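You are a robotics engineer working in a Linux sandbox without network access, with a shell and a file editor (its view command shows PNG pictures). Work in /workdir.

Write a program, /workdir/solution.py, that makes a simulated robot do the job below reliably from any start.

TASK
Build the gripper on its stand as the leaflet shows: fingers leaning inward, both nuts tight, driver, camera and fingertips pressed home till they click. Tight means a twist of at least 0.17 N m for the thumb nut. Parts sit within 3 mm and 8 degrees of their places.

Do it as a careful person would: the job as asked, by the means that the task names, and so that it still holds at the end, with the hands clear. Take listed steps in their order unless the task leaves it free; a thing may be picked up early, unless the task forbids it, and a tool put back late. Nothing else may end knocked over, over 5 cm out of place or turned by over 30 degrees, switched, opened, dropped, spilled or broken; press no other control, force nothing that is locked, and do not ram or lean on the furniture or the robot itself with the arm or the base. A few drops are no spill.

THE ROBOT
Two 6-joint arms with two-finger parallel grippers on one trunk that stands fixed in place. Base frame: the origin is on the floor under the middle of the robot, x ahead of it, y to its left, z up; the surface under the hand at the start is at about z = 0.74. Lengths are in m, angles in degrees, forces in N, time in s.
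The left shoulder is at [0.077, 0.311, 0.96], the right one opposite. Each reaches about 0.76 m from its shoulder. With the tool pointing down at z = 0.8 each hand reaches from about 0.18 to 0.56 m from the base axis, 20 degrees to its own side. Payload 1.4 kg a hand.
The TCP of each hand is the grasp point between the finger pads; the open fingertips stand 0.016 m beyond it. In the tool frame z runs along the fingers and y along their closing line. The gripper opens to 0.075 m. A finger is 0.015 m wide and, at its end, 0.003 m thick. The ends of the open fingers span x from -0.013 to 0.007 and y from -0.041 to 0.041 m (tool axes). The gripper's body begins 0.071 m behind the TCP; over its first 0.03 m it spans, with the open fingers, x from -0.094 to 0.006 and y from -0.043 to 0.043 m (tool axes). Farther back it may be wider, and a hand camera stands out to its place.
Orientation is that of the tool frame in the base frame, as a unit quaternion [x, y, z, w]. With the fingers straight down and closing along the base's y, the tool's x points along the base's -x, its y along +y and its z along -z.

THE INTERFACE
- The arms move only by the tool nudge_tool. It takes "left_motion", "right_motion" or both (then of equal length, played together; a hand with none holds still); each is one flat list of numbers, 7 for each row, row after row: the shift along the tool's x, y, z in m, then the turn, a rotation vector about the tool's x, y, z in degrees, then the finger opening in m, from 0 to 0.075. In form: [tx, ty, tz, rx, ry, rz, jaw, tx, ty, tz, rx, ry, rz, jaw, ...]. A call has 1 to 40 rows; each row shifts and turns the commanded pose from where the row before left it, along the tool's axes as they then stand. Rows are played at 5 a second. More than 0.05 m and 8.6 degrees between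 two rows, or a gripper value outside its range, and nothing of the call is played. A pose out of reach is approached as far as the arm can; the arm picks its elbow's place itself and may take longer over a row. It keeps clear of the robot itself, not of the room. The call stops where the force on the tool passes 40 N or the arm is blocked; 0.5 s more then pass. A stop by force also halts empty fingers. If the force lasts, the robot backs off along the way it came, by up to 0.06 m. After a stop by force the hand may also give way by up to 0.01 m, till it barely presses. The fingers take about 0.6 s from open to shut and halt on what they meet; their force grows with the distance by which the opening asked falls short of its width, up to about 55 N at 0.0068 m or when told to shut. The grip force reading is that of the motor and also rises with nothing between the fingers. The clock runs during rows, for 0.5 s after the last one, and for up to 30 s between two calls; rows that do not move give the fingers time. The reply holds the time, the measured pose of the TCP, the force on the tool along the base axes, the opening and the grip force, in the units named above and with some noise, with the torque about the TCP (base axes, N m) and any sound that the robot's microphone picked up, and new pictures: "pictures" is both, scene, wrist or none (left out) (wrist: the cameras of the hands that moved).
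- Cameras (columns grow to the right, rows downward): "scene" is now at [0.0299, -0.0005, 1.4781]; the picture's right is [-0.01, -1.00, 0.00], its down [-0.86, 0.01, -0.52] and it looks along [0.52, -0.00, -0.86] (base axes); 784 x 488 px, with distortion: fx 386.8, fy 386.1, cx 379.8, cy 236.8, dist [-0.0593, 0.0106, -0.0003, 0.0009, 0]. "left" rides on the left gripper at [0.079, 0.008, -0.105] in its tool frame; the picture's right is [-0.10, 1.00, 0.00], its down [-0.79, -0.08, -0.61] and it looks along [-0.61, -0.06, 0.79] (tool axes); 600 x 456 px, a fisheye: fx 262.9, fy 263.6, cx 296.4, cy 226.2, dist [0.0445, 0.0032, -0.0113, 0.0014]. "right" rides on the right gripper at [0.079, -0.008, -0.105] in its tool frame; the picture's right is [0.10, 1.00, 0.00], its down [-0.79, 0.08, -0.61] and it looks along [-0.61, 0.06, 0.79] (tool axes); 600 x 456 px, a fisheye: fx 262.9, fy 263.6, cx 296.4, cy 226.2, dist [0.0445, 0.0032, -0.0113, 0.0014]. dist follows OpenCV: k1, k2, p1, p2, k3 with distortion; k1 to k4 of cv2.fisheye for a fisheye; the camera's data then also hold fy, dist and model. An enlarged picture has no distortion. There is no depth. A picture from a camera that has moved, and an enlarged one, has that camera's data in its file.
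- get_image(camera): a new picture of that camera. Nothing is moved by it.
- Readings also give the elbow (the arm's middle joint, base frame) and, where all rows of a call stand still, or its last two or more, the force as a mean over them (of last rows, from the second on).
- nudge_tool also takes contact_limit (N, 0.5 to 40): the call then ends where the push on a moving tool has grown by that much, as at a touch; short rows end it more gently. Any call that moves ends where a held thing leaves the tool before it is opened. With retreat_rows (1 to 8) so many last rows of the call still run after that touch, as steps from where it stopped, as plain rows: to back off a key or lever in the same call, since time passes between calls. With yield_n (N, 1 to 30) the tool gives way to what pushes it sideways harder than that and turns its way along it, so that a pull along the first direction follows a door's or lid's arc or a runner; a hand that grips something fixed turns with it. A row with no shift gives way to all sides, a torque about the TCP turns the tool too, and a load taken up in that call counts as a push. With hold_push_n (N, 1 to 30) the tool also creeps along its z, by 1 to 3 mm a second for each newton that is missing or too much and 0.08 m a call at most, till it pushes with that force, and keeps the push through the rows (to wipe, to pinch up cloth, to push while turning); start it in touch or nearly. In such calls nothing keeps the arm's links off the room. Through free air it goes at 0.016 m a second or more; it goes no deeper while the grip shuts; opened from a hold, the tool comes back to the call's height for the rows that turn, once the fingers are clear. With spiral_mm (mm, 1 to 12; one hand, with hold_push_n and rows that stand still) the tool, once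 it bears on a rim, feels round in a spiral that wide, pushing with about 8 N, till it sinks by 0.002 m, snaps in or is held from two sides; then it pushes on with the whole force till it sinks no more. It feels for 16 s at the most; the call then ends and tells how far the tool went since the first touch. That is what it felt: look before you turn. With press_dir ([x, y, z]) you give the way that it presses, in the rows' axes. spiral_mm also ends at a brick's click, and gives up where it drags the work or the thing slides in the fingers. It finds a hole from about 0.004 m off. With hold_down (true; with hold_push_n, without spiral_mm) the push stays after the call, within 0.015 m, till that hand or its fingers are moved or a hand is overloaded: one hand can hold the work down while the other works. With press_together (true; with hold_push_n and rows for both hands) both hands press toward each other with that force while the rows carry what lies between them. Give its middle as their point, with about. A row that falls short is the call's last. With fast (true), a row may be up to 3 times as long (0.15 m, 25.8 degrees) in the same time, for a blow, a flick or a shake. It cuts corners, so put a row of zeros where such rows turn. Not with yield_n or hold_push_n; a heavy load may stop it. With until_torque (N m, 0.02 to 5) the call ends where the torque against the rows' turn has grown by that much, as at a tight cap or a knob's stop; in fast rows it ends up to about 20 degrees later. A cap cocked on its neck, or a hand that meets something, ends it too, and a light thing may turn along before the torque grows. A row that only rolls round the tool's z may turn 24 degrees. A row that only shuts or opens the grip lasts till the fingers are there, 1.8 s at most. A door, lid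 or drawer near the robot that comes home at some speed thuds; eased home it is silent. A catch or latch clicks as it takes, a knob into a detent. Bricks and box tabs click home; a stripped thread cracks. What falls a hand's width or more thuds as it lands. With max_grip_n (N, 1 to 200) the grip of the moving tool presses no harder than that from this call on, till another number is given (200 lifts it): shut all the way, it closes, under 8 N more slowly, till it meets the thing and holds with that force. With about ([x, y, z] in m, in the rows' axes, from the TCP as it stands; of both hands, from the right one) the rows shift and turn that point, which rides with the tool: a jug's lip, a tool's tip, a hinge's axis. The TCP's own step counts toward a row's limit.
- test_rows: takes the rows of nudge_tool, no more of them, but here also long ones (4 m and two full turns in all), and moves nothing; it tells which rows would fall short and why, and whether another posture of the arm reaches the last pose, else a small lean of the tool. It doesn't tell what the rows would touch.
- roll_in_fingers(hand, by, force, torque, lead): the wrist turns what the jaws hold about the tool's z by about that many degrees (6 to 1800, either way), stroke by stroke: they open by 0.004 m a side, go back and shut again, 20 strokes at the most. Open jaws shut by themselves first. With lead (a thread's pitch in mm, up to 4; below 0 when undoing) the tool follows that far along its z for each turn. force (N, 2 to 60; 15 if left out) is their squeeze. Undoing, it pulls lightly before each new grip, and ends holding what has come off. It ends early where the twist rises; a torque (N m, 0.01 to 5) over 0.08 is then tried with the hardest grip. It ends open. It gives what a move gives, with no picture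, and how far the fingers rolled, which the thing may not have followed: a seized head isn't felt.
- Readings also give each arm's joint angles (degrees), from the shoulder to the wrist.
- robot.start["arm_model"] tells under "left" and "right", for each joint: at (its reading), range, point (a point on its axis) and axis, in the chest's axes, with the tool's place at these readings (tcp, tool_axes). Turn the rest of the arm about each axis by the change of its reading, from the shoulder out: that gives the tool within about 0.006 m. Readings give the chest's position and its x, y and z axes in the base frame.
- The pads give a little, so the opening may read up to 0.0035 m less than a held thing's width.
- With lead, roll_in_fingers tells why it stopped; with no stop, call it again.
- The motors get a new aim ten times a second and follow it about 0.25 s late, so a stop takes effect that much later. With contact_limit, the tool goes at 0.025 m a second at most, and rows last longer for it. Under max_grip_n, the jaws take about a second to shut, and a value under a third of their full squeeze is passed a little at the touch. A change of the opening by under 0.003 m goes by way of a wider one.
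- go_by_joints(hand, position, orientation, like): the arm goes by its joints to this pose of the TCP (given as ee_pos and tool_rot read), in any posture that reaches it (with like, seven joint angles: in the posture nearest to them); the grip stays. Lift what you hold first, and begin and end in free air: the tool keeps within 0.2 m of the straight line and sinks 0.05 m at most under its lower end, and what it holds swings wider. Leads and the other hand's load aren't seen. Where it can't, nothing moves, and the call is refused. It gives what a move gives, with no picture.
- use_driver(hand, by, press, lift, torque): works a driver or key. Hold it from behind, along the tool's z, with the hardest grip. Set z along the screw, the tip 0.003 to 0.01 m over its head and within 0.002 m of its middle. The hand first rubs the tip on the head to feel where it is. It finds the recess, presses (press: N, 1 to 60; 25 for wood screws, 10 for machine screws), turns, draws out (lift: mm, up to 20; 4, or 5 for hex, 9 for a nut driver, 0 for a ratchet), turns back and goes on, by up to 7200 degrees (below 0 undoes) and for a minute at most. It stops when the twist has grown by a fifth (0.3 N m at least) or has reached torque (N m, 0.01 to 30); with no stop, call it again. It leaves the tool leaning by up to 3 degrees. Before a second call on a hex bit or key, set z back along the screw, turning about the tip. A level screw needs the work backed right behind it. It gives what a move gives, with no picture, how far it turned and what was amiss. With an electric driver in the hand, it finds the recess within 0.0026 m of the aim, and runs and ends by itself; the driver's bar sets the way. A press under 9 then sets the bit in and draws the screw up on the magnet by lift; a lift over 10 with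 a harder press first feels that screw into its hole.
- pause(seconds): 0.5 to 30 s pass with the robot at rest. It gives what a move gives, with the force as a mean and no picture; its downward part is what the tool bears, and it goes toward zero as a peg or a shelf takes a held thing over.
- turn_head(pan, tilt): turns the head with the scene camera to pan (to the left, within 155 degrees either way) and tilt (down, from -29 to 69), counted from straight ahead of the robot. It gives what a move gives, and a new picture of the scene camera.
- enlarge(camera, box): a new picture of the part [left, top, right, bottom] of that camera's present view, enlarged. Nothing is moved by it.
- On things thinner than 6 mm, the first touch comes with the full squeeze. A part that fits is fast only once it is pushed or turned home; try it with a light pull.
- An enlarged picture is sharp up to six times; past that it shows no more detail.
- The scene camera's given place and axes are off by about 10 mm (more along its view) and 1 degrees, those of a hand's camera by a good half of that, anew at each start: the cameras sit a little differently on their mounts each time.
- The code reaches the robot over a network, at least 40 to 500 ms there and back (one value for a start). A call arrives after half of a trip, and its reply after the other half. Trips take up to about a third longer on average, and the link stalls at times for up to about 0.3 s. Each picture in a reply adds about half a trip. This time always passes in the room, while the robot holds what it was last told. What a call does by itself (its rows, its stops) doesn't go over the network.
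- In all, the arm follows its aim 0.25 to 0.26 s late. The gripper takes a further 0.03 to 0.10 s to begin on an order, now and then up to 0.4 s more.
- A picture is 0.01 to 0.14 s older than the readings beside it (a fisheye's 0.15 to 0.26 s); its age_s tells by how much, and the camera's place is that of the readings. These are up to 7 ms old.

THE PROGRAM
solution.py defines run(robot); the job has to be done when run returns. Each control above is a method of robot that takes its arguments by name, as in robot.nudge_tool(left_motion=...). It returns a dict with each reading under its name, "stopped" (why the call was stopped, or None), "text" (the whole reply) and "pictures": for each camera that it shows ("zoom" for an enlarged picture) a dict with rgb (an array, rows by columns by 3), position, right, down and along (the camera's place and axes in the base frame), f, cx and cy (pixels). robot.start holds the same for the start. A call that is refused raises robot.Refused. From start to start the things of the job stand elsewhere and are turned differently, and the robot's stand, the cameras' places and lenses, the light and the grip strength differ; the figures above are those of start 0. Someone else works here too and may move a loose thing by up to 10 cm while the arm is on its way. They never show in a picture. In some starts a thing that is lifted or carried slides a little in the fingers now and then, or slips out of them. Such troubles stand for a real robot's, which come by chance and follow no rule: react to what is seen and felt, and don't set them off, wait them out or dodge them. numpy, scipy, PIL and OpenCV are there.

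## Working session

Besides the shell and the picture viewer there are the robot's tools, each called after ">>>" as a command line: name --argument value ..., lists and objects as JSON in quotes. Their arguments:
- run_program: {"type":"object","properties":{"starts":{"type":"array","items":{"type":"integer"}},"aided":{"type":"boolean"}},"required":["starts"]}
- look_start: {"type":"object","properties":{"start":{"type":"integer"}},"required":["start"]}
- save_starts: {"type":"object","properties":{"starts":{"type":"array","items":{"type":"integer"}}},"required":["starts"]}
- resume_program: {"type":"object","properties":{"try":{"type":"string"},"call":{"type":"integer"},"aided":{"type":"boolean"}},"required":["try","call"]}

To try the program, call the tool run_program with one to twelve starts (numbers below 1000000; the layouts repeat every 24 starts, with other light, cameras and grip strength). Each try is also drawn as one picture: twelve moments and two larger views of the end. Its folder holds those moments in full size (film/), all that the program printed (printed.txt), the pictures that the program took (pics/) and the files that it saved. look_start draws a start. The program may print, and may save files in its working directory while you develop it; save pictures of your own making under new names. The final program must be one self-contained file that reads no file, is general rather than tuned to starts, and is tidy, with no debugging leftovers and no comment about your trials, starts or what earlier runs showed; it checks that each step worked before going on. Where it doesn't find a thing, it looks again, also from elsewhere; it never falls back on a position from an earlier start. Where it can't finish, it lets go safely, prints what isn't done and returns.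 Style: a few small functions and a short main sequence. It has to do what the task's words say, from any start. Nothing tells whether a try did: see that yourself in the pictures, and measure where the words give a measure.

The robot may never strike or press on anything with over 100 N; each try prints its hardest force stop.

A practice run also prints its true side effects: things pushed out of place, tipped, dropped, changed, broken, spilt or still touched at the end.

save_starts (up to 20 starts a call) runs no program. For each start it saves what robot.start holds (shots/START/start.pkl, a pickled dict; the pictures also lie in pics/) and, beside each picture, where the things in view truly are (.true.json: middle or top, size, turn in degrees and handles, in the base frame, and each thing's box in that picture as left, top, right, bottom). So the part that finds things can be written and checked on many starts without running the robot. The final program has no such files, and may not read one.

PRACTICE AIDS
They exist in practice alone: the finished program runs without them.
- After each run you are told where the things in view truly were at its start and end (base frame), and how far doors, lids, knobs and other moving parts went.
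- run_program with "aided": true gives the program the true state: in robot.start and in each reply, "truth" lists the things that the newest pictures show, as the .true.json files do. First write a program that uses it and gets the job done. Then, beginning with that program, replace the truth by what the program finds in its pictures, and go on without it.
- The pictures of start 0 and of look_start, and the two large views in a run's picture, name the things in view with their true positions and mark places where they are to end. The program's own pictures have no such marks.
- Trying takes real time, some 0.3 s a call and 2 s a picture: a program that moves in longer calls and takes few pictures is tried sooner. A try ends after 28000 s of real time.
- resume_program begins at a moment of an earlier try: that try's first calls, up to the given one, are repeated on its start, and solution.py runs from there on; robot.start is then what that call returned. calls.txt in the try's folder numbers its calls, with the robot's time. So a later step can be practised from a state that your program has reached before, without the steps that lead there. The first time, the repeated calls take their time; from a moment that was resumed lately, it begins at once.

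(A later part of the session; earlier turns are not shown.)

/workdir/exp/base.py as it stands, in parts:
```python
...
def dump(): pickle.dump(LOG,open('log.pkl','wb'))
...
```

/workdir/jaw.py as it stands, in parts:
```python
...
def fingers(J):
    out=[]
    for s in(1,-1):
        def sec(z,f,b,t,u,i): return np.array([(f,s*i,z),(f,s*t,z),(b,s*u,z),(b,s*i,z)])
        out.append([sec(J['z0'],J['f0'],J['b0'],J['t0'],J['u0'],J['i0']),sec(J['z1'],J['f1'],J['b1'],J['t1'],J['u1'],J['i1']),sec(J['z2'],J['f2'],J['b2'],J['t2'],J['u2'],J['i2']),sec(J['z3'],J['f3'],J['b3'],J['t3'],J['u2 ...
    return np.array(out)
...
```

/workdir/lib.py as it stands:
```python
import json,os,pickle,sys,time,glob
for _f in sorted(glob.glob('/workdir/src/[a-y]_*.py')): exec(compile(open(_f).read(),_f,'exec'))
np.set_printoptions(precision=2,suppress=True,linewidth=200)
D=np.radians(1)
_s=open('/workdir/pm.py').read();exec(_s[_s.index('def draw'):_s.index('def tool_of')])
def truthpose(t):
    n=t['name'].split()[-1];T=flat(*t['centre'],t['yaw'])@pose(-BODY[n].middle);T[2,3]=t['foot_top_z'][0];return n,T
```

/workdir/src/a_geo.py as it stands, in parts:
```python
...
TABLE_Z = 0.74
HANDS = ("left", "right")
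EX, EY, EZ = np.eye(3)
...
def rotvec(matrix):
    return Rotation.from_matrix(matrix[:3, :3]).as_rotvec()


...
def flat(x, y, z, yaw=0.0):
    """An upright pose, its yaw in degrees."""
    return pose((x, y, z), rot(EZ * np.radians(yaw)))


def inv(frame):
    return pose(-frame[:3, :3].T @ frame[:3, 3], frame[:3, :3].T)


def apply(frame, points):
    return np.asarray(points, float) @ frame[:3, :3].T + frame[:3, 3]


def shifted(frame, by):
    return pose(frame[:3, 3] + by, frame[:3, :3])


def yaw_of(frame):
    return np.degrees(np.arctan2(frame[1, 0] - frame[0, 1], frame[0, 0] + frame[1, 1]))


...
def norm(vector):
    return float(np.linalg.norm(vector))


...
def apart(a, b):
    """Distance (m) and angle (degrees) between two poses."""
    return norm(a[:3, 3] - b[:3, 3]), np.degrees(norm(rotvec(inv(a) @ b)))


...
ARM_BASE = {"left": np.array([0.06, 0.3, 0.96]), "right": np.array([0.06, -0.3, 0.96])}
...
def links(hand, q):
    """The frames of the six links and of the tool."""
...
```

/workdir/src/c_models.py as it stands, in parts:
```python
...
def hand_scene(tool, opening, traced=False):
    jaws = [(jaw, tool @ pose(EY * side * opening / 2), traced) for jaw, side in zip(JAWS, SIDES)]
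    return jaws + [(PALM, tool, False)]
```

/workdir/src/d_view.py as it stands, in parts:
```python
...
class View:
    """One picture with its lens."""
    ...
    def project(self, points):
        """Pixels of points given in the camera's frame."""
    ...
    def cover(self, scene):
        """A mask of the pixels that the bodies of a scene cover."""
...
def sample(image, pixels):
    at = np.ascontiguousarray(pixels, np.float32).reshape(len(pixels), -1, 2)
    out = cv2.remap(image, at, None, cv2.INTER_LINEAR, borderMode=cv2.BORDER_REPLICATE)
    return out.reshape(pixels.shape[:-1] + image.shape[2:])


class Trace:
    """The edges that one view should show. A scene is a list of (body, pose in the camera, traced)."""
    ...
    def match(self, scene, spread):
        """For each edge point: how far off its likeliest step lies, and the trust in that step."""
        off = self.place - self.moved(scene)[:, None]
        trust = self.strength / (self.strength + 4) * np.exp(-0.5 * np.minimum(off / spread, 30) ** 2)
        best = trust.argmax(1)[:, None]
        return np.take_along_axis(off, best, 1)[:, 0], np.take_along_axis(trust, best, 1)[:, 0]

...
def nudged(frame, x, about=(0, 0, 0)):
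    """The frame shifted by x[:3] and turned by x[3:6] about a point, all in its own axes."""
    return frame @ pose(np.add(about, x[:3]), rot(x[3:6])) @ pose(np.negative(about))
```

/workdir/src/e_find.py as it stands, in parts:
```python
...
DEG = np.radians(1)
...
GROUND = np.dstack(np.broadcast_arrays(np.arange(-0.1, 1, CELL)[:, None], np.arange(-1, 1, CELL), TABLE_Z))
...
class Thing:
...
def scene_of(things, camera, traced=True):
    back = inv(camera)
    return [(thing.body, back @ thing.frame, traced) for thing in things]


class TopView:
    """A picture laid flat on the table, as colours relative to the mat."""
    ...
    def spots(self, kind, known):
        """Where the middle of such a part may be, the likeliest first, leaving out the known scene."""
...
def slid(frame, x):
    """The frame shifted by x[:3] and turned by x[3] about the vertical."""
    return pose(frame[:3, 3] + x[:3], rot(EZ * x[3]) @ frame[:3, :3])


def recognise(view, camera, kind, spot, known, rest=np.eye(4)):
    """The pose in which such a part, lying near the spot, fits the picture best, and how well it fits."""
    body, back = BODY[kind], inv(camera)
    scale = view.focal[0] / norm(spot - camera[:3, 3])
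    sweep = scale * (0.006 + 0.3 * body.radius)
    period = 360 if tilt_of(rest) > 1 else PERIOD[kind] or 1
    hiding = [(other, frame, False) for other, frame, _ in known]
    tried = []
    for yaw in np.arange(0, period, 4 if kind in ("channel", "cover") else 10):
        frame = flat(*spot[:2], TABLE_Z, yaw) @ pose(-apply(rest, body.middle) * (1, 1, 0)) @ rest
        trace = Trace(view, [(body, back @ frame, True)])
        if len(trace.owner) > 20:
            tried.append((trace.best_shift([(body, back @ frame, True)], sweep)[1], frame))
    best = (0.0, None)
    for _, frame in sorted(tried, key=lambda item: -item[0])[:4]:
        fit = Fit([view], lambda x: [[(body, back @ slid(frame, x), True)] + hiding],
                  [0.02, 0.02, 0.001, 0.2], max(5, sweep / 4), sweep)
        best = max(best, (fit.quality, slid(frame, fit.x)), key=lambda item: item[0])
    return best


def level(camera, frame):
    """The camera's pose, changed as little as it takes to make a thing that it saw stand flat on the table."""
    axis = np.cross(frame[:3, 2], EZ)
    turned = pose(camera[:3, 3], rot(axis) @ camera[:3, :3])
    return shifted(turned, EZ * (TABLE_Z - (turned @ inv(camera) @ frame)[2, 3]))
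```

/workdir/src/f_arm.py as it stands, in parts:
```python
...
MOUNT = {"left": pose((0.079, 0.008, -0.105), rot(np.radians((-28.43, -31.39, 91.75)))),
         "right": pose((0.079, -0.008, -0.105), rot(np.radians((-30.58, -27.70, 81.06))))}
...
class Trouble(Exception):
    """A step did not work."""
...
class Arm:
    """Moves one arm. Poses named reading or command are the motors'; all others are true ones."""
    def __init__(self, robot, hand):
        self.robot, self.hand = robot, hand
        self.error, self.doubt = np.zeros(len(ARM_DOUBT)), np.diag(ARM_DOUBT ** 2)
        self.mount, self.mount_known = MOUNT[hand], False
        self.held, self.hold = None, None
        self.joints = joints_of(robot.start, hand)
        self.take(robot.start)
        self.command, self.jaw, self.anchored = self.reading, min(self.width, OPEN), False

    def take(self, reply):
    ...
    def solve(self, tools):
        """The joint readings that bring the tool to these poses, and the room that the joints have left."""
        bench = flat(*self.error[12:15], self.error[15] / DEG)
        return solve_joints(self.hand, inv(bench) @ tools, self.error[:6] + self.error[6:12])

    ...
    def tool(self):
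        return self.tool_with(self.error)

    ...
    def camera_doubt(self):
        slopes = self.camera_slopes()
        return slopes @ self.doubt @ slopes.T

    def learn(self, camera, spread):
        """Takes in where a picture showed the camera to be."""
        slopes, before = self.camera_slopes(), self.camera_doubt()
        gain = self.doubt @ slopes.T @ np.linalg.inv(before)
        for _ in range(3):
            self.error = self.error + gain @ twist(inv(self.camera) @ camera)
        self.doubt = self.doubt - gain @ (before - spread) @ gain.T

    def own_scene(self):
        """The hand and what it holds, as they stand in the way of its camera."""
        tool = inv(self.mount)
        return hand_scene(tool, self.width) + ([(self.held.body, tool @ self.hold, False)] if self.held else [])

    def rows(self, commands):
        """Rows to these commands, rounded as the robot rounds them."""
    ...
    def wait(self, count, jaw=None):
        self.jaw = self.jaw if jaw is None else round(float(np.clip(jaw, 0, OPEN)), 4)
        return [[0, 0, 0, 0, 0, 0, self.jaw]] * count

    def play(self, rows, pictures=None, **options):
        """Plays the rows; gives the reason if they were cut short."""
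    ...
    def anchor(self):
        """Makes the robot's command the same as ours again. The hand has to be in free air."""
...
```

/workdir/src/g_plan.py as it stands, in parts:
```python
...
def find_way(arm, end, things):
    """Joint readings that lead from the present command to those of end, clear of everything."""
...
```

```bash
cd /workdir && cat > src/h_bench.py <<'EOF'


# ---------------------------------------------------------------- what the robot knows of the bench

KIT = {"channel": 1, "cover": 1, "slider": 2, "camera": 1, "fingertip": 2, "nut": 2, "pinion": 1,
       "finger": 2, "motor": 1, "driver": 1}
PARKED = np.radians((78, 0, 8, 75, 0, 0))
SURE = 0.6


class Bench:
    def __init__(self, robot):
        self.robot, self.arms = robot, [Arm(robot, hand) for hand in HANDS]
        self.lenses = {name: View(picture) for name, picture in robot.start["pictures"].items()}
        self.things, self.stand, self.head_error = [], None, np.eye(4)
        self.mat = np.zeros(GROUND.shape[:2], bool)

    def missing(self):
        known = [thing.kind for thing in self.things] + [arm.held.kind for arm in self.arms if arm.held]
        return [kind for kind in KIT if known.count(kind) < KIT[kind]]

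    def besides(self, thing):
        return [other for other in self.things if other is not thing]

    def zoom(self, name, camera, points, margin):
        """An enlarged picture of these points, with a margin (m) round them."""
        lens, points = self.lenses[name], apply(inv(camera), np.atleast_2d(points))
        pixels, size = lens.project(points), np.array([lens.width, lens.height])
        shape = size / lens.width if name == "scene" else np.ones(2)
        wide = (np.ptp(pixels, axis=0) + 2 * margin * lens.focal / norm(points.mean(0))) / shape
        span = shape * np.clip(wide.max(), lens.width / 6, (size / shape).min() - 2)
        corner = np.clip((pixels.min(0) + pixels.max(0) - span) / 2, 0, size - span)
        reply = self.robot.enlarge(camera=name, box=[int(value) for value in (*corner, *(corner + span))])
        return View(reply["pictures"]["zoom"])

    def find_stand(self, view):
        """Finds the stand, and by it the true height and tilt of the head's camera, and the leaflet behind it."""
        for spot in TopView(view, view.told).spots("stand", [])[:5]:
            quality, frame = recognise(view, view.told, "stand", spot, [])
            if quality > 0.4:
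                near = self.zoom("scene", view.told, apply(frame, BODY["stand"].corners), 0.015)
                fit = Fit([near], lambda x: [[(BODY["stand"], inv(view.told) @ nudged(frame, x), True)]],
                          [0.02] * 3 + [2 * DEG] * 3, 18, 12)
                note("stand", quality, fit.quality)  #DEV
                if fit.quality > SURE:
                    camera = level(view.told, nudged(frame, fit.x))
                    frame = camera @ inv(view.told) @ nudged(frame, fit.x)
                    self.stand = Thing("stand", flat(*frame[:2, 3], TABLE_Z, yaw_of(frame)))
                    self.things, self.head_error = [self.stand], inv(view.told) @ camera
                    quality, frame = max((recognise(view, camera, "leaflet", apply(frame, (x, 0.28, 0.1)), [])
                                          for x in (-0.1, 0.1)), key=lambda found: found[0])
                    self.things += [Thing("leaflet", frame)] if quality > SURE else []
                    return

    def search(self, name, view, camera, hiding=()):
        """Looks for the missing parts in one picture, and forgets parts whose places it shows bare."""
        top = TopView(view, camera)
        self.mat |= top.mat
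        for thing in [thing for thing in self.things if thing.loose]:
            place = (sample(view.cover(scene_of([thing], camera)), top.pixels) > 0) & top.inside
            if place.sum() > 30 and (np.linalg.norm(top.colour[place], axis=1) < 0.16).mean() > 0.75:
                note("gone", thing.kind)  #DEV
                self.things.remove(thing)
        for kind in self.missing():
            for spot in top.spots(kind, scene_of(self.things, camera) + list(hiding))[:KIT[kind] + 2]:
                if kind in self.missing() and all(norm((t.middle - spot)[:2]) > 0.012 for t in self.things):
                    near = self.zoom(name, camera, spot, 1.2 * BODY[kind].radius + 0.02)
                    quality, frame = recognise(near, camera, kind, spot, scene_of(self.things, camera) + list(hiding))
                    note("search", name, kind, spot * 1000, quality)  #DEV
                    if quality > SURE:
                        self.things.append(Thing(kind, frame))

    def survey(self, pan=None):
        reply = self.robot.get_image(camera="scene") if pan is None else self.robot.turn_head(pan=pan, tilt=60)
        view = View(reply["pictures"]["scene"])
        if self.stand is None:
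            self.find_stand(view)
        elif pan is not None:
            fit = Fit([view], lambda x: [scene_of(self.things, view.told @ nudged(self.head_error, x))],
                      [0.01] * 3 + [0.7 * DEG] * 3, 5, 12)
            self.head_error = nudged(self.head_error, fit.x * (fit.quality > 0.5))
        if self.stand is not None:
            self.search("scene", view, view.told @ self.head_error)

    def find_mount(self, arm, view):
        """Finds how the hand's camera sits, from the outlines of the fingers."""
        fits = [Fit([view], lambda x: [hand_scene(inv(nudged(MOUNT[arm.hand], x)), arm.width, True)],
                    [0.004, 0.004, 0.007] + [0.2 * DEG] * 3, 9, 26, (0, 0, z, 0, 0, 0))
                for z in np.arange(-15, 16, 6) * MM]
        fit = max(fits, key=lambda fit: fit.quality)
        note("mount", arm.hand, fit.x[:3] * 1000, fit.x[3:] / DEG, fit.quality)  #DEV
        if fit.quality > arm.mount_quality:
            arm.mount, arm.mount_quality = nudged(MOUNT[arm.hand], fit.x), fit.quality

    def landmarks(self, arm):
        things = [thing for thing in self.things if thing.kind != "leaflet"]
        things.sort(key=lambda thing: thing.loose * norm(thing.middle - arm.tool[:3, 3] + 0.05 * EZ))
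        return things[:sum(not thing.loose for thing in things) + 8]

    def locate(self, arm, view):
        """Finds where the hand truly is from a picture of its camera; false if the picture does not tell."""
        camera, root, own, things = arm.camera, np.linalg.cholesky(arm.camera_doubt()), arm.own_scene(), self.landmarks(arm)
        blur = view.focal[0] * (norm(root[3:5]) + norm(root[:2]) / 0.25) / 1.5

        def layout(x):
            return [scene_of(things, nudged(camera, root @ x)) + own]

        best = Fit([view], layout, np.ones(6), np.clip(blur, 5, 12), np.clip(2.5 * blur, 8, 50))
        for start in np.random.default_rng(0).normal(size=(14, 6)) * np.linspace(1, 3, 14)[:, None]:
            if best.quality < SURE:
                best = max(best, Fit([view], layout, np.full(6, 2.0), 12, 40, start), key=lambda fit: fit.quality)
        note_fix(arm, view, layout, best, root, camera)  #DEV
        if best.quality > 0.47:
            arm.learn(nudged(camera, root @ best.x), root @ best.spread @ root.T)
        return best.quality > 0.47

    def look(self, arm, rows):
        """Plays the rows, takes a picture with the hand's camera and finds the hand's place by it."""
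        stopped = arm.play(rows + arm.wait(2), "wrist")
        if stopped:
            raise Trouble("the arm was stopped on its way: " + stopped)
        view = View(arm.reply["pictures"][arm.hand])
        if arm.mount_quality < 0.5 and not arm.held:
            self.find_mount(arm, view)
        self.locate(arm, view)
        return view

    def refit(self, arm, view, thing, sweep=0.008):
        """Corrects a thing's place from the hand's picture; gives how well it fits."""
        back, hiding = inv(arm.camera), scene_of(self.besides(thing), arm.camera, False) + arm.own_scene()
        scale = view.focal[0] / norm(apply(back, thing.middle))
        fits = [Fit([view], lambda x: [[(thing.body, back @ slid(thing.frame, x), True)] + hiding],
                    [0.003, 0.003, 0.0002, 4 * DEG], max(4, 0.002 * scale), wide * scale) for wide in (0, sweep)]
        fit = max(fits, key=lambda fit: fit.quality)
        note("refit", thing.kind, fit.x[:3] * 1000, fit.x[3] / DEG, [f.quality for f in fits])  #DEV
        if fit.quality > 0.5:
            thing.frame = slid(thing.frame, fit.x)
        return fit.quality

    def inspect(self, arm, goal):
        """A close look at the held part and at its place; gives how well the part fits."""
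        body, camera, root = arm.held.body, arm.camera, np.linalg.cholesky(arm.camera_doubt())
        view = self.zoom(arm.hand, camera, np.vstack([apply(frame, body.corners) for frame in (goal, arm.tool @ arm.hold)]),
                         max(0.012, 0.05 - body.radius))
        things, own, back = self.landmarks(arm), arm.own_scene()[:-1], inv(arm.mount)

        def layout(x):
            return [[(body, nudged(back, x[6:], PAD) @ arm.hold, True)] + scene_of(things, nudged(camera, root @ x[:6])) + own]

        def held_quality(fit):
            mine = fit.traces[0].owner == 0
            return fit.agree[0][mine].mean() if fit.quality and mine.sum() > 20 else 0.0

        scale = view.focal[0] / 0.14
        doubt = np.r_[[1] * 6, arm.hold_doubt]
        fit = Fit([view], layout, doubt, 2 * MM * scale)
        note_fix(arm, view, layout, fit, root, camera)  #DEV
        note("  held", held_quality(fit), fit.x[6:9] * 1000, fit.x[9:] / DEG)  #DEV
        if fit.quality > 0.45:
            arm.learn(nudged(camera, root @ fit.x[:6]), root @ fit.spread[:6, :6] @ root.T)
            arm.hold = nudged(np.eye(4), fit.x[6:], PAD) @ arm.hold
        return held_quality(fit)

    def way_rows(self, arm, joints):
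        arm.anchor()
        return arm.rows([links(arm.hand, q)[-1] for q in find_way(arm, joints, self.things)[1:]])

    def park(self, arm, swing=PARKED[0]):
        joints = np.r_[swing * np.sign(ARM_BASE[arm.hand][1]), PARKED[1:]]
        if abs(arm.joints - joints).max() > 4 * DEG:
            arm.play(self.way_rows(arm, joints))

    def travel(self, arm, tool, jaw=None):
        """Brings the hand to a pose in free air, with the other arm out of its way, and looks from there."""
        for other in self.arms:
            if other is not arm:
                self.park(other)
        arm.wait(0, jaw)
        return self.look(arm, self.way_rows(arm, arm.solve(tool)[0]))
EOF
sed -i 's/self.mount, self.mount_known = MOUNT\[hand\], False/self.mount, self.mount_quality = MOUNT[hand], 0.3/' src/f_arm.py
python - <<'EOF'
s=open('/workdir/src/e_find.py').read()
s=s.replace('''        best = max(best, (fit.quality, slid(frame, fit.x)), key=lambda item: item[0])
''','''        sight = frame[:3, 3] - camera[:3, 3]
        best = max(best, (fit.quality, shifted(slid(frame, fit.x), -sight * fit.x[2] / sight[2])), key=lambda item: item[0])
''')
open('/workdir/src/e_find.py','w').write(s)
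EOF
cat > src/y_dev.py <<'EOF'
import pickle, time, sys, traceback
np.set_printoptions(precision=2,suppress=True,linewidth=250)
DEV={'out':None,'t':0,'fix':[],'n':0,'calls':0,'pics':0,'t0':time.time(),'truth':None}
def note(*a):
    print(f"[{DEV['calls']} {DEV['t']:.0f}s]",' '.join(' '.join((f'{v:.2f}' if isinstance(v,float) else str(np.array(v)) if isinstance(v,list) and v and isinstance(v[0],float) else str(v)).split()) for v in a),file=DEV['out'] or sys.stdout,flush=True)
def note_fix(arm,view,layout,fit,root,camera):
    x=root@fit.x[:6];DEV['n']+=1
    note('fix',DEV['n'],arm.hand,view.model or 'zoom',fit.quality,x[:3]*1000,x[3:]/DEG)
    DEV['fix'].append(dict(hand=arm.hand,q=arm.joints,reading=arm.reading,cmd=arm.command,mount=arm.mount,cam=nudged(camera,x),quality=fit.quality,zoom=view.model!='fisheye',held=arm.held and arm.held.kind,F=arm.reply[arm.hand+'_ft_force'],spread=root@fit.spread[:6,:6]@root.T))
    note_fit(view,layout(fit.x)[0],DEV['n'])
def note_fit(view,scene,name):
    if DEV['out'] is None: return
    tr=Trace(view,scene);im=(255*(view.rgb/255.)**.75).astype(np.uint8)
    if len(tr.owner):
        tr.search(scene,2.5);off,_=tr.match(scene,.8)
        for p,e in zip(tr.origin,off): cv2.circle(im,(int(round(p[0])),int(round(p[1]))),0 if view.model else 1,(0,255,0) if abs(e)<.8 else (255,0,0),-1)
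    cv2.imwrite(f'f{name}.jpg',im[::-1,::-1,::-1],[1,92])
class Spy:
    def __init__(s,robot):
        s.robot,s.start,s.Refused=robot,robot.start,robot.Refused;DEV['out']=open('out.txt','w');DEV['raw']=open('raw.txt','w')
    def __getattr__(s,name):
        def call(**kw):
            r=getattr(s.robot,name)(**kw);DEV['calls']+=1;DEV['t']=r.get('time',DEV['t']);DEV['pics']+=len(r.get('pictures') or ());DEV['truth']=r.get('truth') or DEV['truth']
            extra=[l for l in r['text'].split('\n') if l and not l.startswith(('left_','right_','chest','head','time','right joints','left joints'))] if name not in('enlarge','get_image') else []
            extra=[l for l in extra if 'picture' not in l and 'camera' not in l]
            if extra: note('   >>',name,[l[:150] for l in extra])
            print(DEV['calls'],name,{k:(v if 'motion' not in k else len(v)//7) for k,v in kw.items()},r['text'].replace('\n',' | '),file=DEV['raw'],flush=True)
            return r
        return call
def dev_end():
    pickle.dump(DEV['fix'],open('fix.pkl','wb'));note('END pics',DEV['pics'],'real',time.time()-DEV['t0'],'cpu',time.process_time())
EOF
cat > t11.py <<'EOF'
exec(open('lib.py').read())
O=pickle.load(open('tmp/jawobs.pkl','rb'));LAY=pickle.load(open('tmp/layouts24.pkl','rb'))
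class R: pass
_n=note;note=lambda *a:None
for s in range(24):
    r=R();r.start=pickle.load(open(f'shots/{s}/start.pkl','rb'));b=Bench(r);b.things=[Thing(*x) for x in LAY[s]];line=[]
    for k,a in enumerate(b.arms):
        t=time.time();b.find_mount(a,b.lenses[a.hand]);o=O[2*s+k];e=(a.mount@inv(nudged(o['X0'],o['x'])))
        b.locate(a,b.lenses[a.hand]);d=apart(a.tool,a.reading)
        line+=[a.mount_quality,e[:3,3]*1000,'fix',DEV['fix'][-1]['quality'],d[0]*1000,d[1],'t',time.time()-t,'|']
    _n(s,*line)
# tip height
L=pickle.load(open('runs/010_start7/log.pkl','rb'));r=R();r.start=pickle.load(open(f'shots/7/start.pkl','rb'));b=Bench(r);b.things=[Thing(*x) for x in LAY[7]];b.things[0].frame=flat(.435,-.05,.74,-90);a=b.arms[1];b.find_mount(a,b.lenses['right']);b.locate(a,b.lenses['right'])
for _,p in L:
    if p.get('pictures'):
        a.take(p);b.locate(a,View(p['pictures']['right']));_n(DEV['fix'][-1]['quality'],'tcp',a.tool[:3,3]*1000,'read',(a.tool-a.reading)[:3,3]*1000,rotvec(a.tool@inv(a.reading))/D,'tip',apply(a.tool,JAWS[0].corners)[:,2].min()*1000-740,'F',p['right_ft_force'][2])
EOF
python t11.py
```

```text
[0 0s] 0 0.97 [ 0.13 -0.03 0.22] fix 0.74 4.13 1.97 t 0.44 | 0.95 [0.11 0.06 0.26] fix 0.86 5.12 4.18 t 0.44 |
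[0 0s] 1 0.60 [-3.61 -2.24 6.93] fix 0.74 5.85 2.40 t 0.61 | 0.84 [ 0.14 -0.11 0.03] fix 0.83 9.98 2.89 t 0.40 |
[0 0s] 2 0.93 [ 0.24 -0.01 -0.01] fix 0.73 4.83 4.10 t 0.42 | 0.97 [ 0.29 0.01 -0.02] fix 0.83 4.04 1.88 t 0.41 |
[0 0s] 3 0.91 [0.28 0. 1.13] fix 0.75 12.87 5.29 t 0.39 | 0.97 [0.18 0.01 0.13] fix 0.86 5.47 4.53 t 0.40 |
[0 0s] 4 0.50 [-9.07 -5.86 15.97] fix 0.70 19.81 3.48 t 0.43 | 0.44 [-10.08 -4.64 16.16] fix 0.91 19.05 4.36 t 0.24 |
[0 0s] 5 0.55 [-7.07 -4.62 13.49] fix 0.73 19.72 4.44 t 0.41 | 0.69 [-5.17 3.22 9.53] fix 0.82 9.62 3.05 t 0.42 |
[0 0s] 6 0.30 [6.54 4.9 4.21] fix 0.64 21.84 7.28 t 0.37 | 0.49 [-7.13 4.39 11.79] fix 0.66 17.04 3.46 t 0.88 |
[0 0s] 7 0.63 [-7.53 -5.63 14.3 ] fix 0.80 16.59 1.47 t 0.42 | 0.97 [0.18 0.02 0.01] fix 0.82 3.33 1.92 t 0.44 |
[0 0s] 8 0.94 [ 0.17 -0.02 0.03] fix 0.78 3.91 2.67 t 0.69 | 0.96 [0.18 0.03 0.07] fix 0.00 0.00 0.00 t 0.93 |
[0 0s] 9 0.92 [ 0.1 -0.06 0.19] fix 0.77 13.18 3.72 t 0.43 | 0.36 [-11.06 -3.96 17.32] fix 0.68 21.82 4.44 t 1.96 |
[0 0s] 10 0.93 [ 0.26 0.02 -0.02] fix 0.84 4.68 2.62 t 0.45 | 0.87 [ 0.3 0.05 -0.07] fix 0.85 5.21 0.80 t 0.41 |
[0 0s] 11 0.95 [ 0.21 -0.01 0.19] fix 0.86 10.39 3.16 t 0.66 | 0.98 [0.18 0.02 0.12] fix 0.80 3.11 1.55 t 0.38 |
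[0 0s] 12 0.96 [0.16 0.05 0.06] fix 0.78 4.01 2.32 t 0.42 | 0.52 [-6.9 3.9 10.88] fix 0.83 12.23 3.95 t 0.39 |
[0 0s] 13 0.96 [ 0.2 0.02 -0.2 ] fix 0.60 9.37 5.29 t 0.69 | 0.93 [0.28 0.04 0.02] fix 0.56 3.40 5.52 t 3.34 |
[0 0s] 14 0.95 [ 0.18 -0.04 0.07] fix 0.69 7.06 2.96 t 0.45 | 0.49 [-7.64 5.08 13.68] fix 0.78 17.53 2.83 t 0.37 |
[0 0s] 15 0.51 [-6.67 -3.87 10.68] fix 0.55 16.04 4.09 t 3.93 | 0.90 [0.22 0.02 0.01] fix 0.77 2.85 1.26 t 0.41 |
[0 0s] 16 0.48 [-9.01 3.65 13.97] fix 0.64 16.00 1.55 t 0.41 | 0.89 [0.06 0.03 0.06] fix 0.84 4.01 3.39 t 0.38 |
[0 0s] 17 0.56 [-7.15 -4.39 13.18] fix 0.39 0.00 0.00 t 3.20 | 0.97 [0.07 0.02 0.27] fix 0.52 5.91 3.16 t 3.32 |
[0 0s] 18 0.98 [0.18 0. 0. ] fix 0.82 5.69 1.72 t 0.37 | 0.95 [0.21 0.02 0.13] fix 0.72 2.69 3.48 t 0.36 |
[0 0s] 19 0.95 [ 0.18 -0.03 0.03] fix 0.76 2.47 3.05 t 0.44 | 0.47 [-10.96 -4.34 18.79] fix 0.74 21.75 2.60 t 0.37 |
[0 0s] 20 0.97 [ 0.19 -0.03 0.1 ] fix 0.82 4.45 2.81 t 0.43 | 0.97 [0.18 0.05 0.09] fix 0.78 6.60 5.94 t 0.39 |
[0 0s] 21 0.92 [ 0.23 -0.02 0.22] fix 0.78 2.25 2.46 t 0.38 | 0.51 [-7.98 5.28 14.31] fix 0.78 17.64 1.26 t 0.36 |
[0 0s] 22 0.96 [ 0.17 -0.04 0.18] fix 0.67 8.40 2.98 t 0.41 | 0.83 [ 0.15 -0.11 0.1 ] fix 0.80 2.69 4.08 t 0.74 |
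[0 0s] 23 0.62 [-9.8 -5.73 18.26] fix 0.80 20.10 5.91 t 1.72 | 0.65 [-2.41 1.49 4.88] fix 0.86 7.81 1.70 t 0.34 |
[0 0s] 0.86 tcp [ 440.04 -250.04 771.11] read [ 0.34 -1.74 -2.09] [0.89 1.22 1.31] tip 18.33 F 2.90
[0 0s] 0.87 tcp [ 439.98 -250.06 762.67] read [ 0.38 -1.76 -2.13] [0.9 1.18 1.32] tip 9.89 F 2.60
[0 0s] 0.85 tcp [ 440.42 -250.02 755.15] read [ 0.12 -1.52 -2.15] [0.89 1.25 1.33] tip 2.37 F 3.10
[0 0s] 0.84 tcp [ 440.02 -250.04 753.33] read [ 0.32 -0.84 -1.07] [0.92 1.18 1.43] tip 0.53 F 13.20
[0 0s] 0.84 tcp [ 440. -250. 753.23] read [ 1.2 -0.8 0.73] [0.92 1.01 1.42] tip 0.43 F 25.10
[0 0s] 0.78 tcp [ 520.77 -223.6 765.7 ] read [ 2.47 -2.1 -6.3 ] [-0.38 1.21 1.73] tip 12.07 F 2.40
[0 0s] 0.74 tcp [ 521.48 -223.43 757.96] read [ 2.18 -2.03 -6.44] [-0.45 1.28 1.69] tip 4.32 F 2.70
[0 0s] 0.77 tcp [ 521.14 -223.19 754.25] read [ 2.84 -1.59 -5.05] [-0.38 1.13 1.72] tip 0.62 F 15.00
[0 0s] 0.70 tcp [ 521.82 -222.03 753.64] read [ 4.72 -0.43 -1.56] [-0.18 0.7 1.77] tip 0.01 F 31.60
[0 0s] 0.80 tcp [ 470.29 -249.7 769.02] read [ 0.79 1.1 -2.98] [0.76 0.83 1.47] tip 15.19 F 3.90
[0 0s] 0.79 tcp [ 469.27 -249.97 761.49] read [ 0.57 1.23 -2.91] [0.8 0.87 1.42] tip 7.65 F 3.60
[0 0s] 0.82 tcp [ 469.37 -250.05 754.94] read [ 0.77 1.45 -2.46] [0.87 0.84 1.36] tip 1.11 F 8.00
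[0 0s] 0.80 tcp [ 469.25 -249.85 754.58] read [ 1.25 -0.05 -0.92] [0.84 0.73 1.12] tip 0.75 F 20.30
[0 0s] 0.80 tcp [ 469.23 -250.11 754.18] read [ 3.03 -0.31 2.38] [0.95 0.29 1.07] tip 0.36 F 30.20
```

```bash
cd /workdir && ls -la src && wc -l src/* && cat src/a_geo.py src/b_body.py
```

```text
total 88
drwxr-xr-x 2 agent agent  4096 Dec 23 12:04 .
drwxr-xr-x 9 agent agent  4096 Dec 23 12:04 ..
-rw-r--r-- 1 agent agent  4242 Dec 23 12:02 a_geo.py
-rw-r--r-- 1 agent agent  6634 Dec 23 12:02 b_body.py
-rw-r--r-- 1 agent agent  4686 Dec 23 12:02 c_models.py
-rw-r--r-- 1 agent agent 10184 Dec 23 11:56 d_view.py
-rw-r--r-- 1 agent agent  5436 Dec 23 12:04 e_find.py
-rw-r--r-- 1 agent agent  6438 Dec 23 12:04 f_arm.py
-rw-r--r-- 1 agent agent  8455 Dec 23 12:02 g_plan.py
-rw-r--r-- 1 agent agent 10132 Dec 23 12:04 h_bench.py
-rw-r--r-- 1 agent agent  2454 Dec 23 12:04 y_dev.py
  120 src/a_geo.py
  127 src/b_body.py
   88 src/c_models.py
  192 src/d_view.py
  102 src/e_find.py
  142 src/f_arm.py
  170 src/g_plan.py
  179 src/h_bench.py
   31 src/y_dev.py
 1151 total
"""Builds the rack-and-pinion gripper on its stand, in the order of the leaflet."""
import cv2
import numpy as np
from scipy.spatial import ConvexHull
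from scipy.spatial.transform import Rotation

# ---------------------------------------------------------------- poses

TABLE_Z = 0.74
HANDS = ("left", "right")
EX, EY, EZ = np.eye(3)


def rot(vector):
    """Rotation matrix of a rotation vector in radians."""
    return cv2.Rodrigues(np.asarray(vector, float))[0]


def rotvec(matrix):
    return Rotation.from_matrix(matrix[:3, :3]).as_rotvec()


def pose(position=(0, 0, 0), matrix=np.eye(3)):
    out = np.eye(4)
    out[:3, :3], out[:3, 3] = matrix, position
    return out


def flat(x, y, z, yaw=0.0):
    """An upright pose, its yaw in degrees."""
    return pose((x, y, z), rot(EZ * np.radians(yaw)))


def inv(frame):
    return pose(-frame[:3, :3].T @ frame[:3, 3], frame[:3, :3].T)


def apply(frame, points):
    return np.asarray(points, float) @ frame[:3, :3].T + frame[:3, 3]


def shifted(frame, by):
    return pose(frame[:3, 3] + by, frame[:3, :3])


def yaw_of(frame):
    return np.degrees(np.arctan2(frame[1, 0] - frame[0, 1], frame[0, 0] + frame[1, 1]))


def tilt_of(frame):
    return np.degrees(np.arccos(np.clip(frame[2, 2], -1, 1)))


def wrap(angle, period=360.0):
    return (angle + period / 2) % period - period / 2


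def norm(vector):
    return float(np.linalg.norm(vector))


def unit(vector):
    return vector / np.maximum(np.linalg.norm(vector, axis=-1, keepdims=True), 1e-12)


def apart(a, b):
    """Distance (m) and angle (degrees) between two poses."""
    return norm(a[:3, 3] - b[:3, 3]), np.degrees(norm(rotvec(inv(a) @ b)))


def between(a, b, share):
    return pose(a[:3, 3] + share * (b[:3, 3] - a[:3, 3]), a[:3, :3] @ rot(share * rotvec(inv(a) @ b)))


# ---------------------------------------------------------------- arm kinematics

ARM_BASE = {"left": np.array([0.06, 0.3, 0.96]), "right": np.array([0.06, -0.3, 0.96])}
SHOULDER, UPPER_ARM, FOREARM, WRIST = 0.02, 0.264, (0.245, 0.06), 0.074
TOOL_IN_WRIST = pose((0.1663, 0, -0.044), np.array([[0, 0, 1], [0, 1, 0], [-1, 0, 0.0]]))
JOINT_LOW = np.radians([-148, -88, -76, -88, -88, -118])
JOINT_HIGH = np.radians([148, 118, 85, 88, 88, 118])


def joints_of(reply, hand):
    """The six joint angles in radians, signed alike for both arms."""
    a = np.radians(reply[hand + "_joint angles"])
    side = 1 if hand == "right" else -1
    return np.array([side * a[0], a[1], a[3] - np.pi / 2, a[4], side * (np.pi / 2 - a[5]), side * a[6]])


def links(hand, q):
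    """The frames of the six links and of the tool."""
    steps = (((0, 0, 0), EZ), ((SHOULDER, 0, 0), EY), ((0, 0, UPPER_ARM), EY),
             ((FOREARM[0], 0, FOREARM[1]), EY), ((WRIST, 0, 0), EZ), ((0, 0, 0), EX))
    frames = [pose(ARM_BASE[hand])]
    for (offset, axis), angle in zip(steps, q):
        frames.append(frames[-1] @ pose(offset, rot(axis * angle)))
    return frames[1:] + [frames[-1] @ TOOL_IN_WRIST]


def solve_joints(hand, tools, offsets=0.0):
    """Joint readings for tool poses (..., 4, 4), and the least room left to any limit in degrees."""
    wrist = np.asarray(tools) @ inv(TOOL_IN_WRIST)
    at = wrist[..., :3, 3] - ARM_BASE[hand]
    q1 = np.arctan2(at[..., 1], at[..., 0])
    c, s = np.cos(q1)[..., None], np.sin(q1)[..., None]
    out, side = c * wrist[..., 0, :3] + s * wrist[..., 1, :3], c * wrist[..., 1, :3] - s * wrist[..., 0, :3]
    pitch = np.arctan2(-wrist[..., 2, 0], out[..., 0])
    q5 = np.arcsin(np.clip(side[..., 0], -1, 1))
    q6 = np.arctan2(-side[..., 2], side[..., 1])
    r = np.hypot(at[..., 0], at[..., 1]) - SHOULDER - WRIST * np.cos(pitch)
    z = at[..., 2] + WRIST * np.sin(pitch)
    forearm = np.hypot(*FOREARM)
    cosine = (r * r + z * z - UPPER_ARM ** 2 - forearm ** 2) / (2 * UPPER_ARM * forearm)
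    bend = np.arccos(np.clip(cosine, -1, 1))
    q2 = np.arctan2(r, z) - np.arctan2(forearm * np.sin(bend), UPPER_ARM + forearm * np.cos(bend))
    q3 = bend - np.arctan2(*FOREARM)
    q = np.stack([q1, q2, q3, pitch - q2 - q3, q5, q6], -1) - offsets
    room = np.degrees(np.minimum(q - JOINT_LOW, JOINT_HIGH - q).min(-1))
    return q, np.where(cosine > 1, np.minimum(room, 100 * (1 - cosine)), room)


# ---------------------------------------------------------------- solid shapes

MM = 0.001
SKIN = 0.15 * MM


class Solid:
    """A convex piece of a body, or with hole=True a piece cut out of it. Corners are in mm."""

    def __init__(self, corners, bevel=0.0, hole=False, drawn=True):
        self.corners = np.asarray(corners, float) * MM
        self.bevel, self.hole, self.drawn = bevel * MM, hole, drawn
        hull = ConvexHull(self.corners)
        self.planes = np.unique(hull.equations.round(7), axis=0)
        edges = {}
        for face, (triangle, neighbours) in enumerate(zip(hull.simplices, hull.neighbors)):
            for corner, other in zip(triangle, neighbours):
                normals = hull.equations[[face, other], :3]
                if normals[0] @ normals[1] < 0.9995:
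                    edges[tuple(sorted(set(triangle) - {corner}))] = normals
        self.edges = [(*self.corners[list(ends)], *edges[ends]) for ends in sorted(edges)]
        self.middle = (self.corners.min(0) + self.corners.max(0)) / 2
        self.radius = np.linalg.norm(self.corners - self.middle, axis=1).max() + SKIN

    def depth(self, points):
        """How far the points lie outside (positive) or inside (negative)."""
        return (points @ self.planes[:, :3].T + self.planes[:, 3]).max(-1)

    def crossing(self, points, rays):
        """The distances at which rays from the points enter and leave."""
        height = points @ self.planes[:, :3].T + self.planes[:, 3] + (-SKIN if self.hole else SKIN)
        slope = rays @ self.planes[:, :3].T + 1e-12
        at = -height / slope
        return np.where(slope < 0, at, -np.inf).max(1), np.where(slope > 0, at, np.inf).min(1)


def square(x0, x1, y0, y1, z):
    return [(x, y, z) for x in (x0, x1) for y in (y0, y1)]


def box(x, y, length, width, z0, z1, taper=0.0, **style):
    a, b = length / 2, width / 2
    return Solid(square(x - a, x + a, y - b, y + b, z0)
                 + square(x - a + taper, x + a - taper, y - b + taper, y + b - taper, z1), **style)


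def rod(x, y, radius, z0, z1, taper=0.0, **style):
    angles = np.linspace(0, 2 * np.pi, 32 if radius > 9.3 else 16, endpoint=False)
    return Solid([(x + r * np.cos(a), y + r * np.sin(a), z)
                  for r, z in ((radius, z0), (radius - taper, z1)) for a in angles], **style)


class Body:
    """A rigid thing made of solids, with points along the edges that a picture can show."""

    def __init__(self, solids, step=1.3):
        self.filled = [s for s in solids if not s.hole]
        self.holes = [s for s in solids if s.hole]
        self.corners = np.vstack([s.corners for s in self.filled])
        self.middle = (self.corners.min(0) + self.corners.max(0)) / 2
        self.radius = np.linalg.norm(self.corners - self.middle, axis=1).max()
        rows = []
        for solid in (s for s in solids if s.drawn):
            for a, b, first, second in solid.edges:
                count = max(1, int(norm(b - a) / (step * MM) + 0.437))
                for share in (np.arange(count) + 0.5) / count:
                    rows.append([*(a + share * (b - a)), *unit(b - a), *first, *second, solid.bevel, solid.hole])
        rows = np.array(rows).reshape(-1, 14)
        smooth = (rows[:, 6:9] * rows[:, 9:12]).sum(1) > 0.9
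        keep = self.true_edges(rows[:, :3], rows[:, 3:6], rows[:, 6:9], smooth) & ~(smooth & (rows[:, 13] > 0))
        self.points, self.along, self.first, self.second = np.split(rows[keep, :12], 4, axis=1)
        self.bevel, self.smooth = rows[keep, 12:13], smooth[keep]
        probes = np.vstack([np.linspace(a, b, 2 + int(norm(b - a) / (0.08 * self.radius)))
                            for solid in self.filled for a, b, _, _ in solid.edges])
        self.probes = probes[np.unique(probes // (2.5 * MM), axis=0, return_index=True)[1]]

    def depth(self, points):
        depth = np.min([s.depth(points) for s in self.filled], axis=0)
        for hole in self.holes:
            depth = np.maximum(depth, -hole.depth(points))
        return depth

    def gap(self, points, enough):
        """The least distance of the points from this body, or enough if it is more."""
        for solid in self.filled:
            near = points[((points - solid.middle) ** 2).sum(1) < (solid.radius + max(enough, 0)) ** 2]
            if len(near):
                enough = min(enough, solid.depth(near).min())
        return enough

    def true_edges(self, points, along, normal, smooth):
        """Leaves out the seams between solids, where the surface runs on flat."""
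        angles = (np.arange(24)[:, None, None] + 0.5) * np.pi / 12
        ring = points + 0.05 * MM * (np.cos(angles) * normal + np.sin(angles) * np.cross(along, normal))
        inside = (self.depth(ring) < 0).sum(0)
        return (inside > 0) & (inside < 23) & (smooth | (inside != 12))

    def hides(self, points, eye):
        """Which of the points this body hides from the eye, all in its own frame."""
        rays = unit(eye - points)
        length = np.linalg.norm(eye - points, axis=1)
        hidden = np.zeros(len(points), bool)
        near = np.flatnonzero(np.linalg.norm(np.cross(self.middle - points, rays), axis=1) < self.radius)
        for solid in self.filled if len(near) else ():
            to_middle = solid.middle - points[near]
            miss = (to_middle ** 2).sum(1) - (to_middle * rays[near]).sum(1) ** 2
            some = near[(miss < solid.radius ** 2) & ~hidden[near]]
            enter, leave = solid.crossing(points[some], rays[some])
            enter, leave = np.maximum(enter, 0), np.minimum(leave, length[some])
            some, enter, leave = some[enter < leave], enter[enter < leave], leave[enter < leave]
            for opens, shuts in 2 * [hole.crossing(points[some], rays[some]) for hole in self.holes]:
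                enter = np.where((opens <= enter) & (enter < shuts), shuts, enter)
            hidden[some[enter < leave]] = True
        return hidden

    def edges_from(self, eye):
        """The edge points that face the eye: their numbers, and their places on the rounded edges."""
        sight = unit(eye - self.points)
        a, b = (self.first * sight).sum(1, keepdims=True), (self.second * sight).sum(1, keepdims=True)
        outline = a * b < 0
        numbers = np.flatnonzero(outline[:, 0] | ~self.smooth)
        both = self.first + self.second
        outward = unit(np.where(outline, abs(b) * self.first + abs(a) * self.second, both))
        inward = both / np.maximum(1 + (self.first * self.second).sum(1, keepdims=True), 0.3)
        return numbers, (self.points + self.bevel * (outward - inward))[numbers]
```

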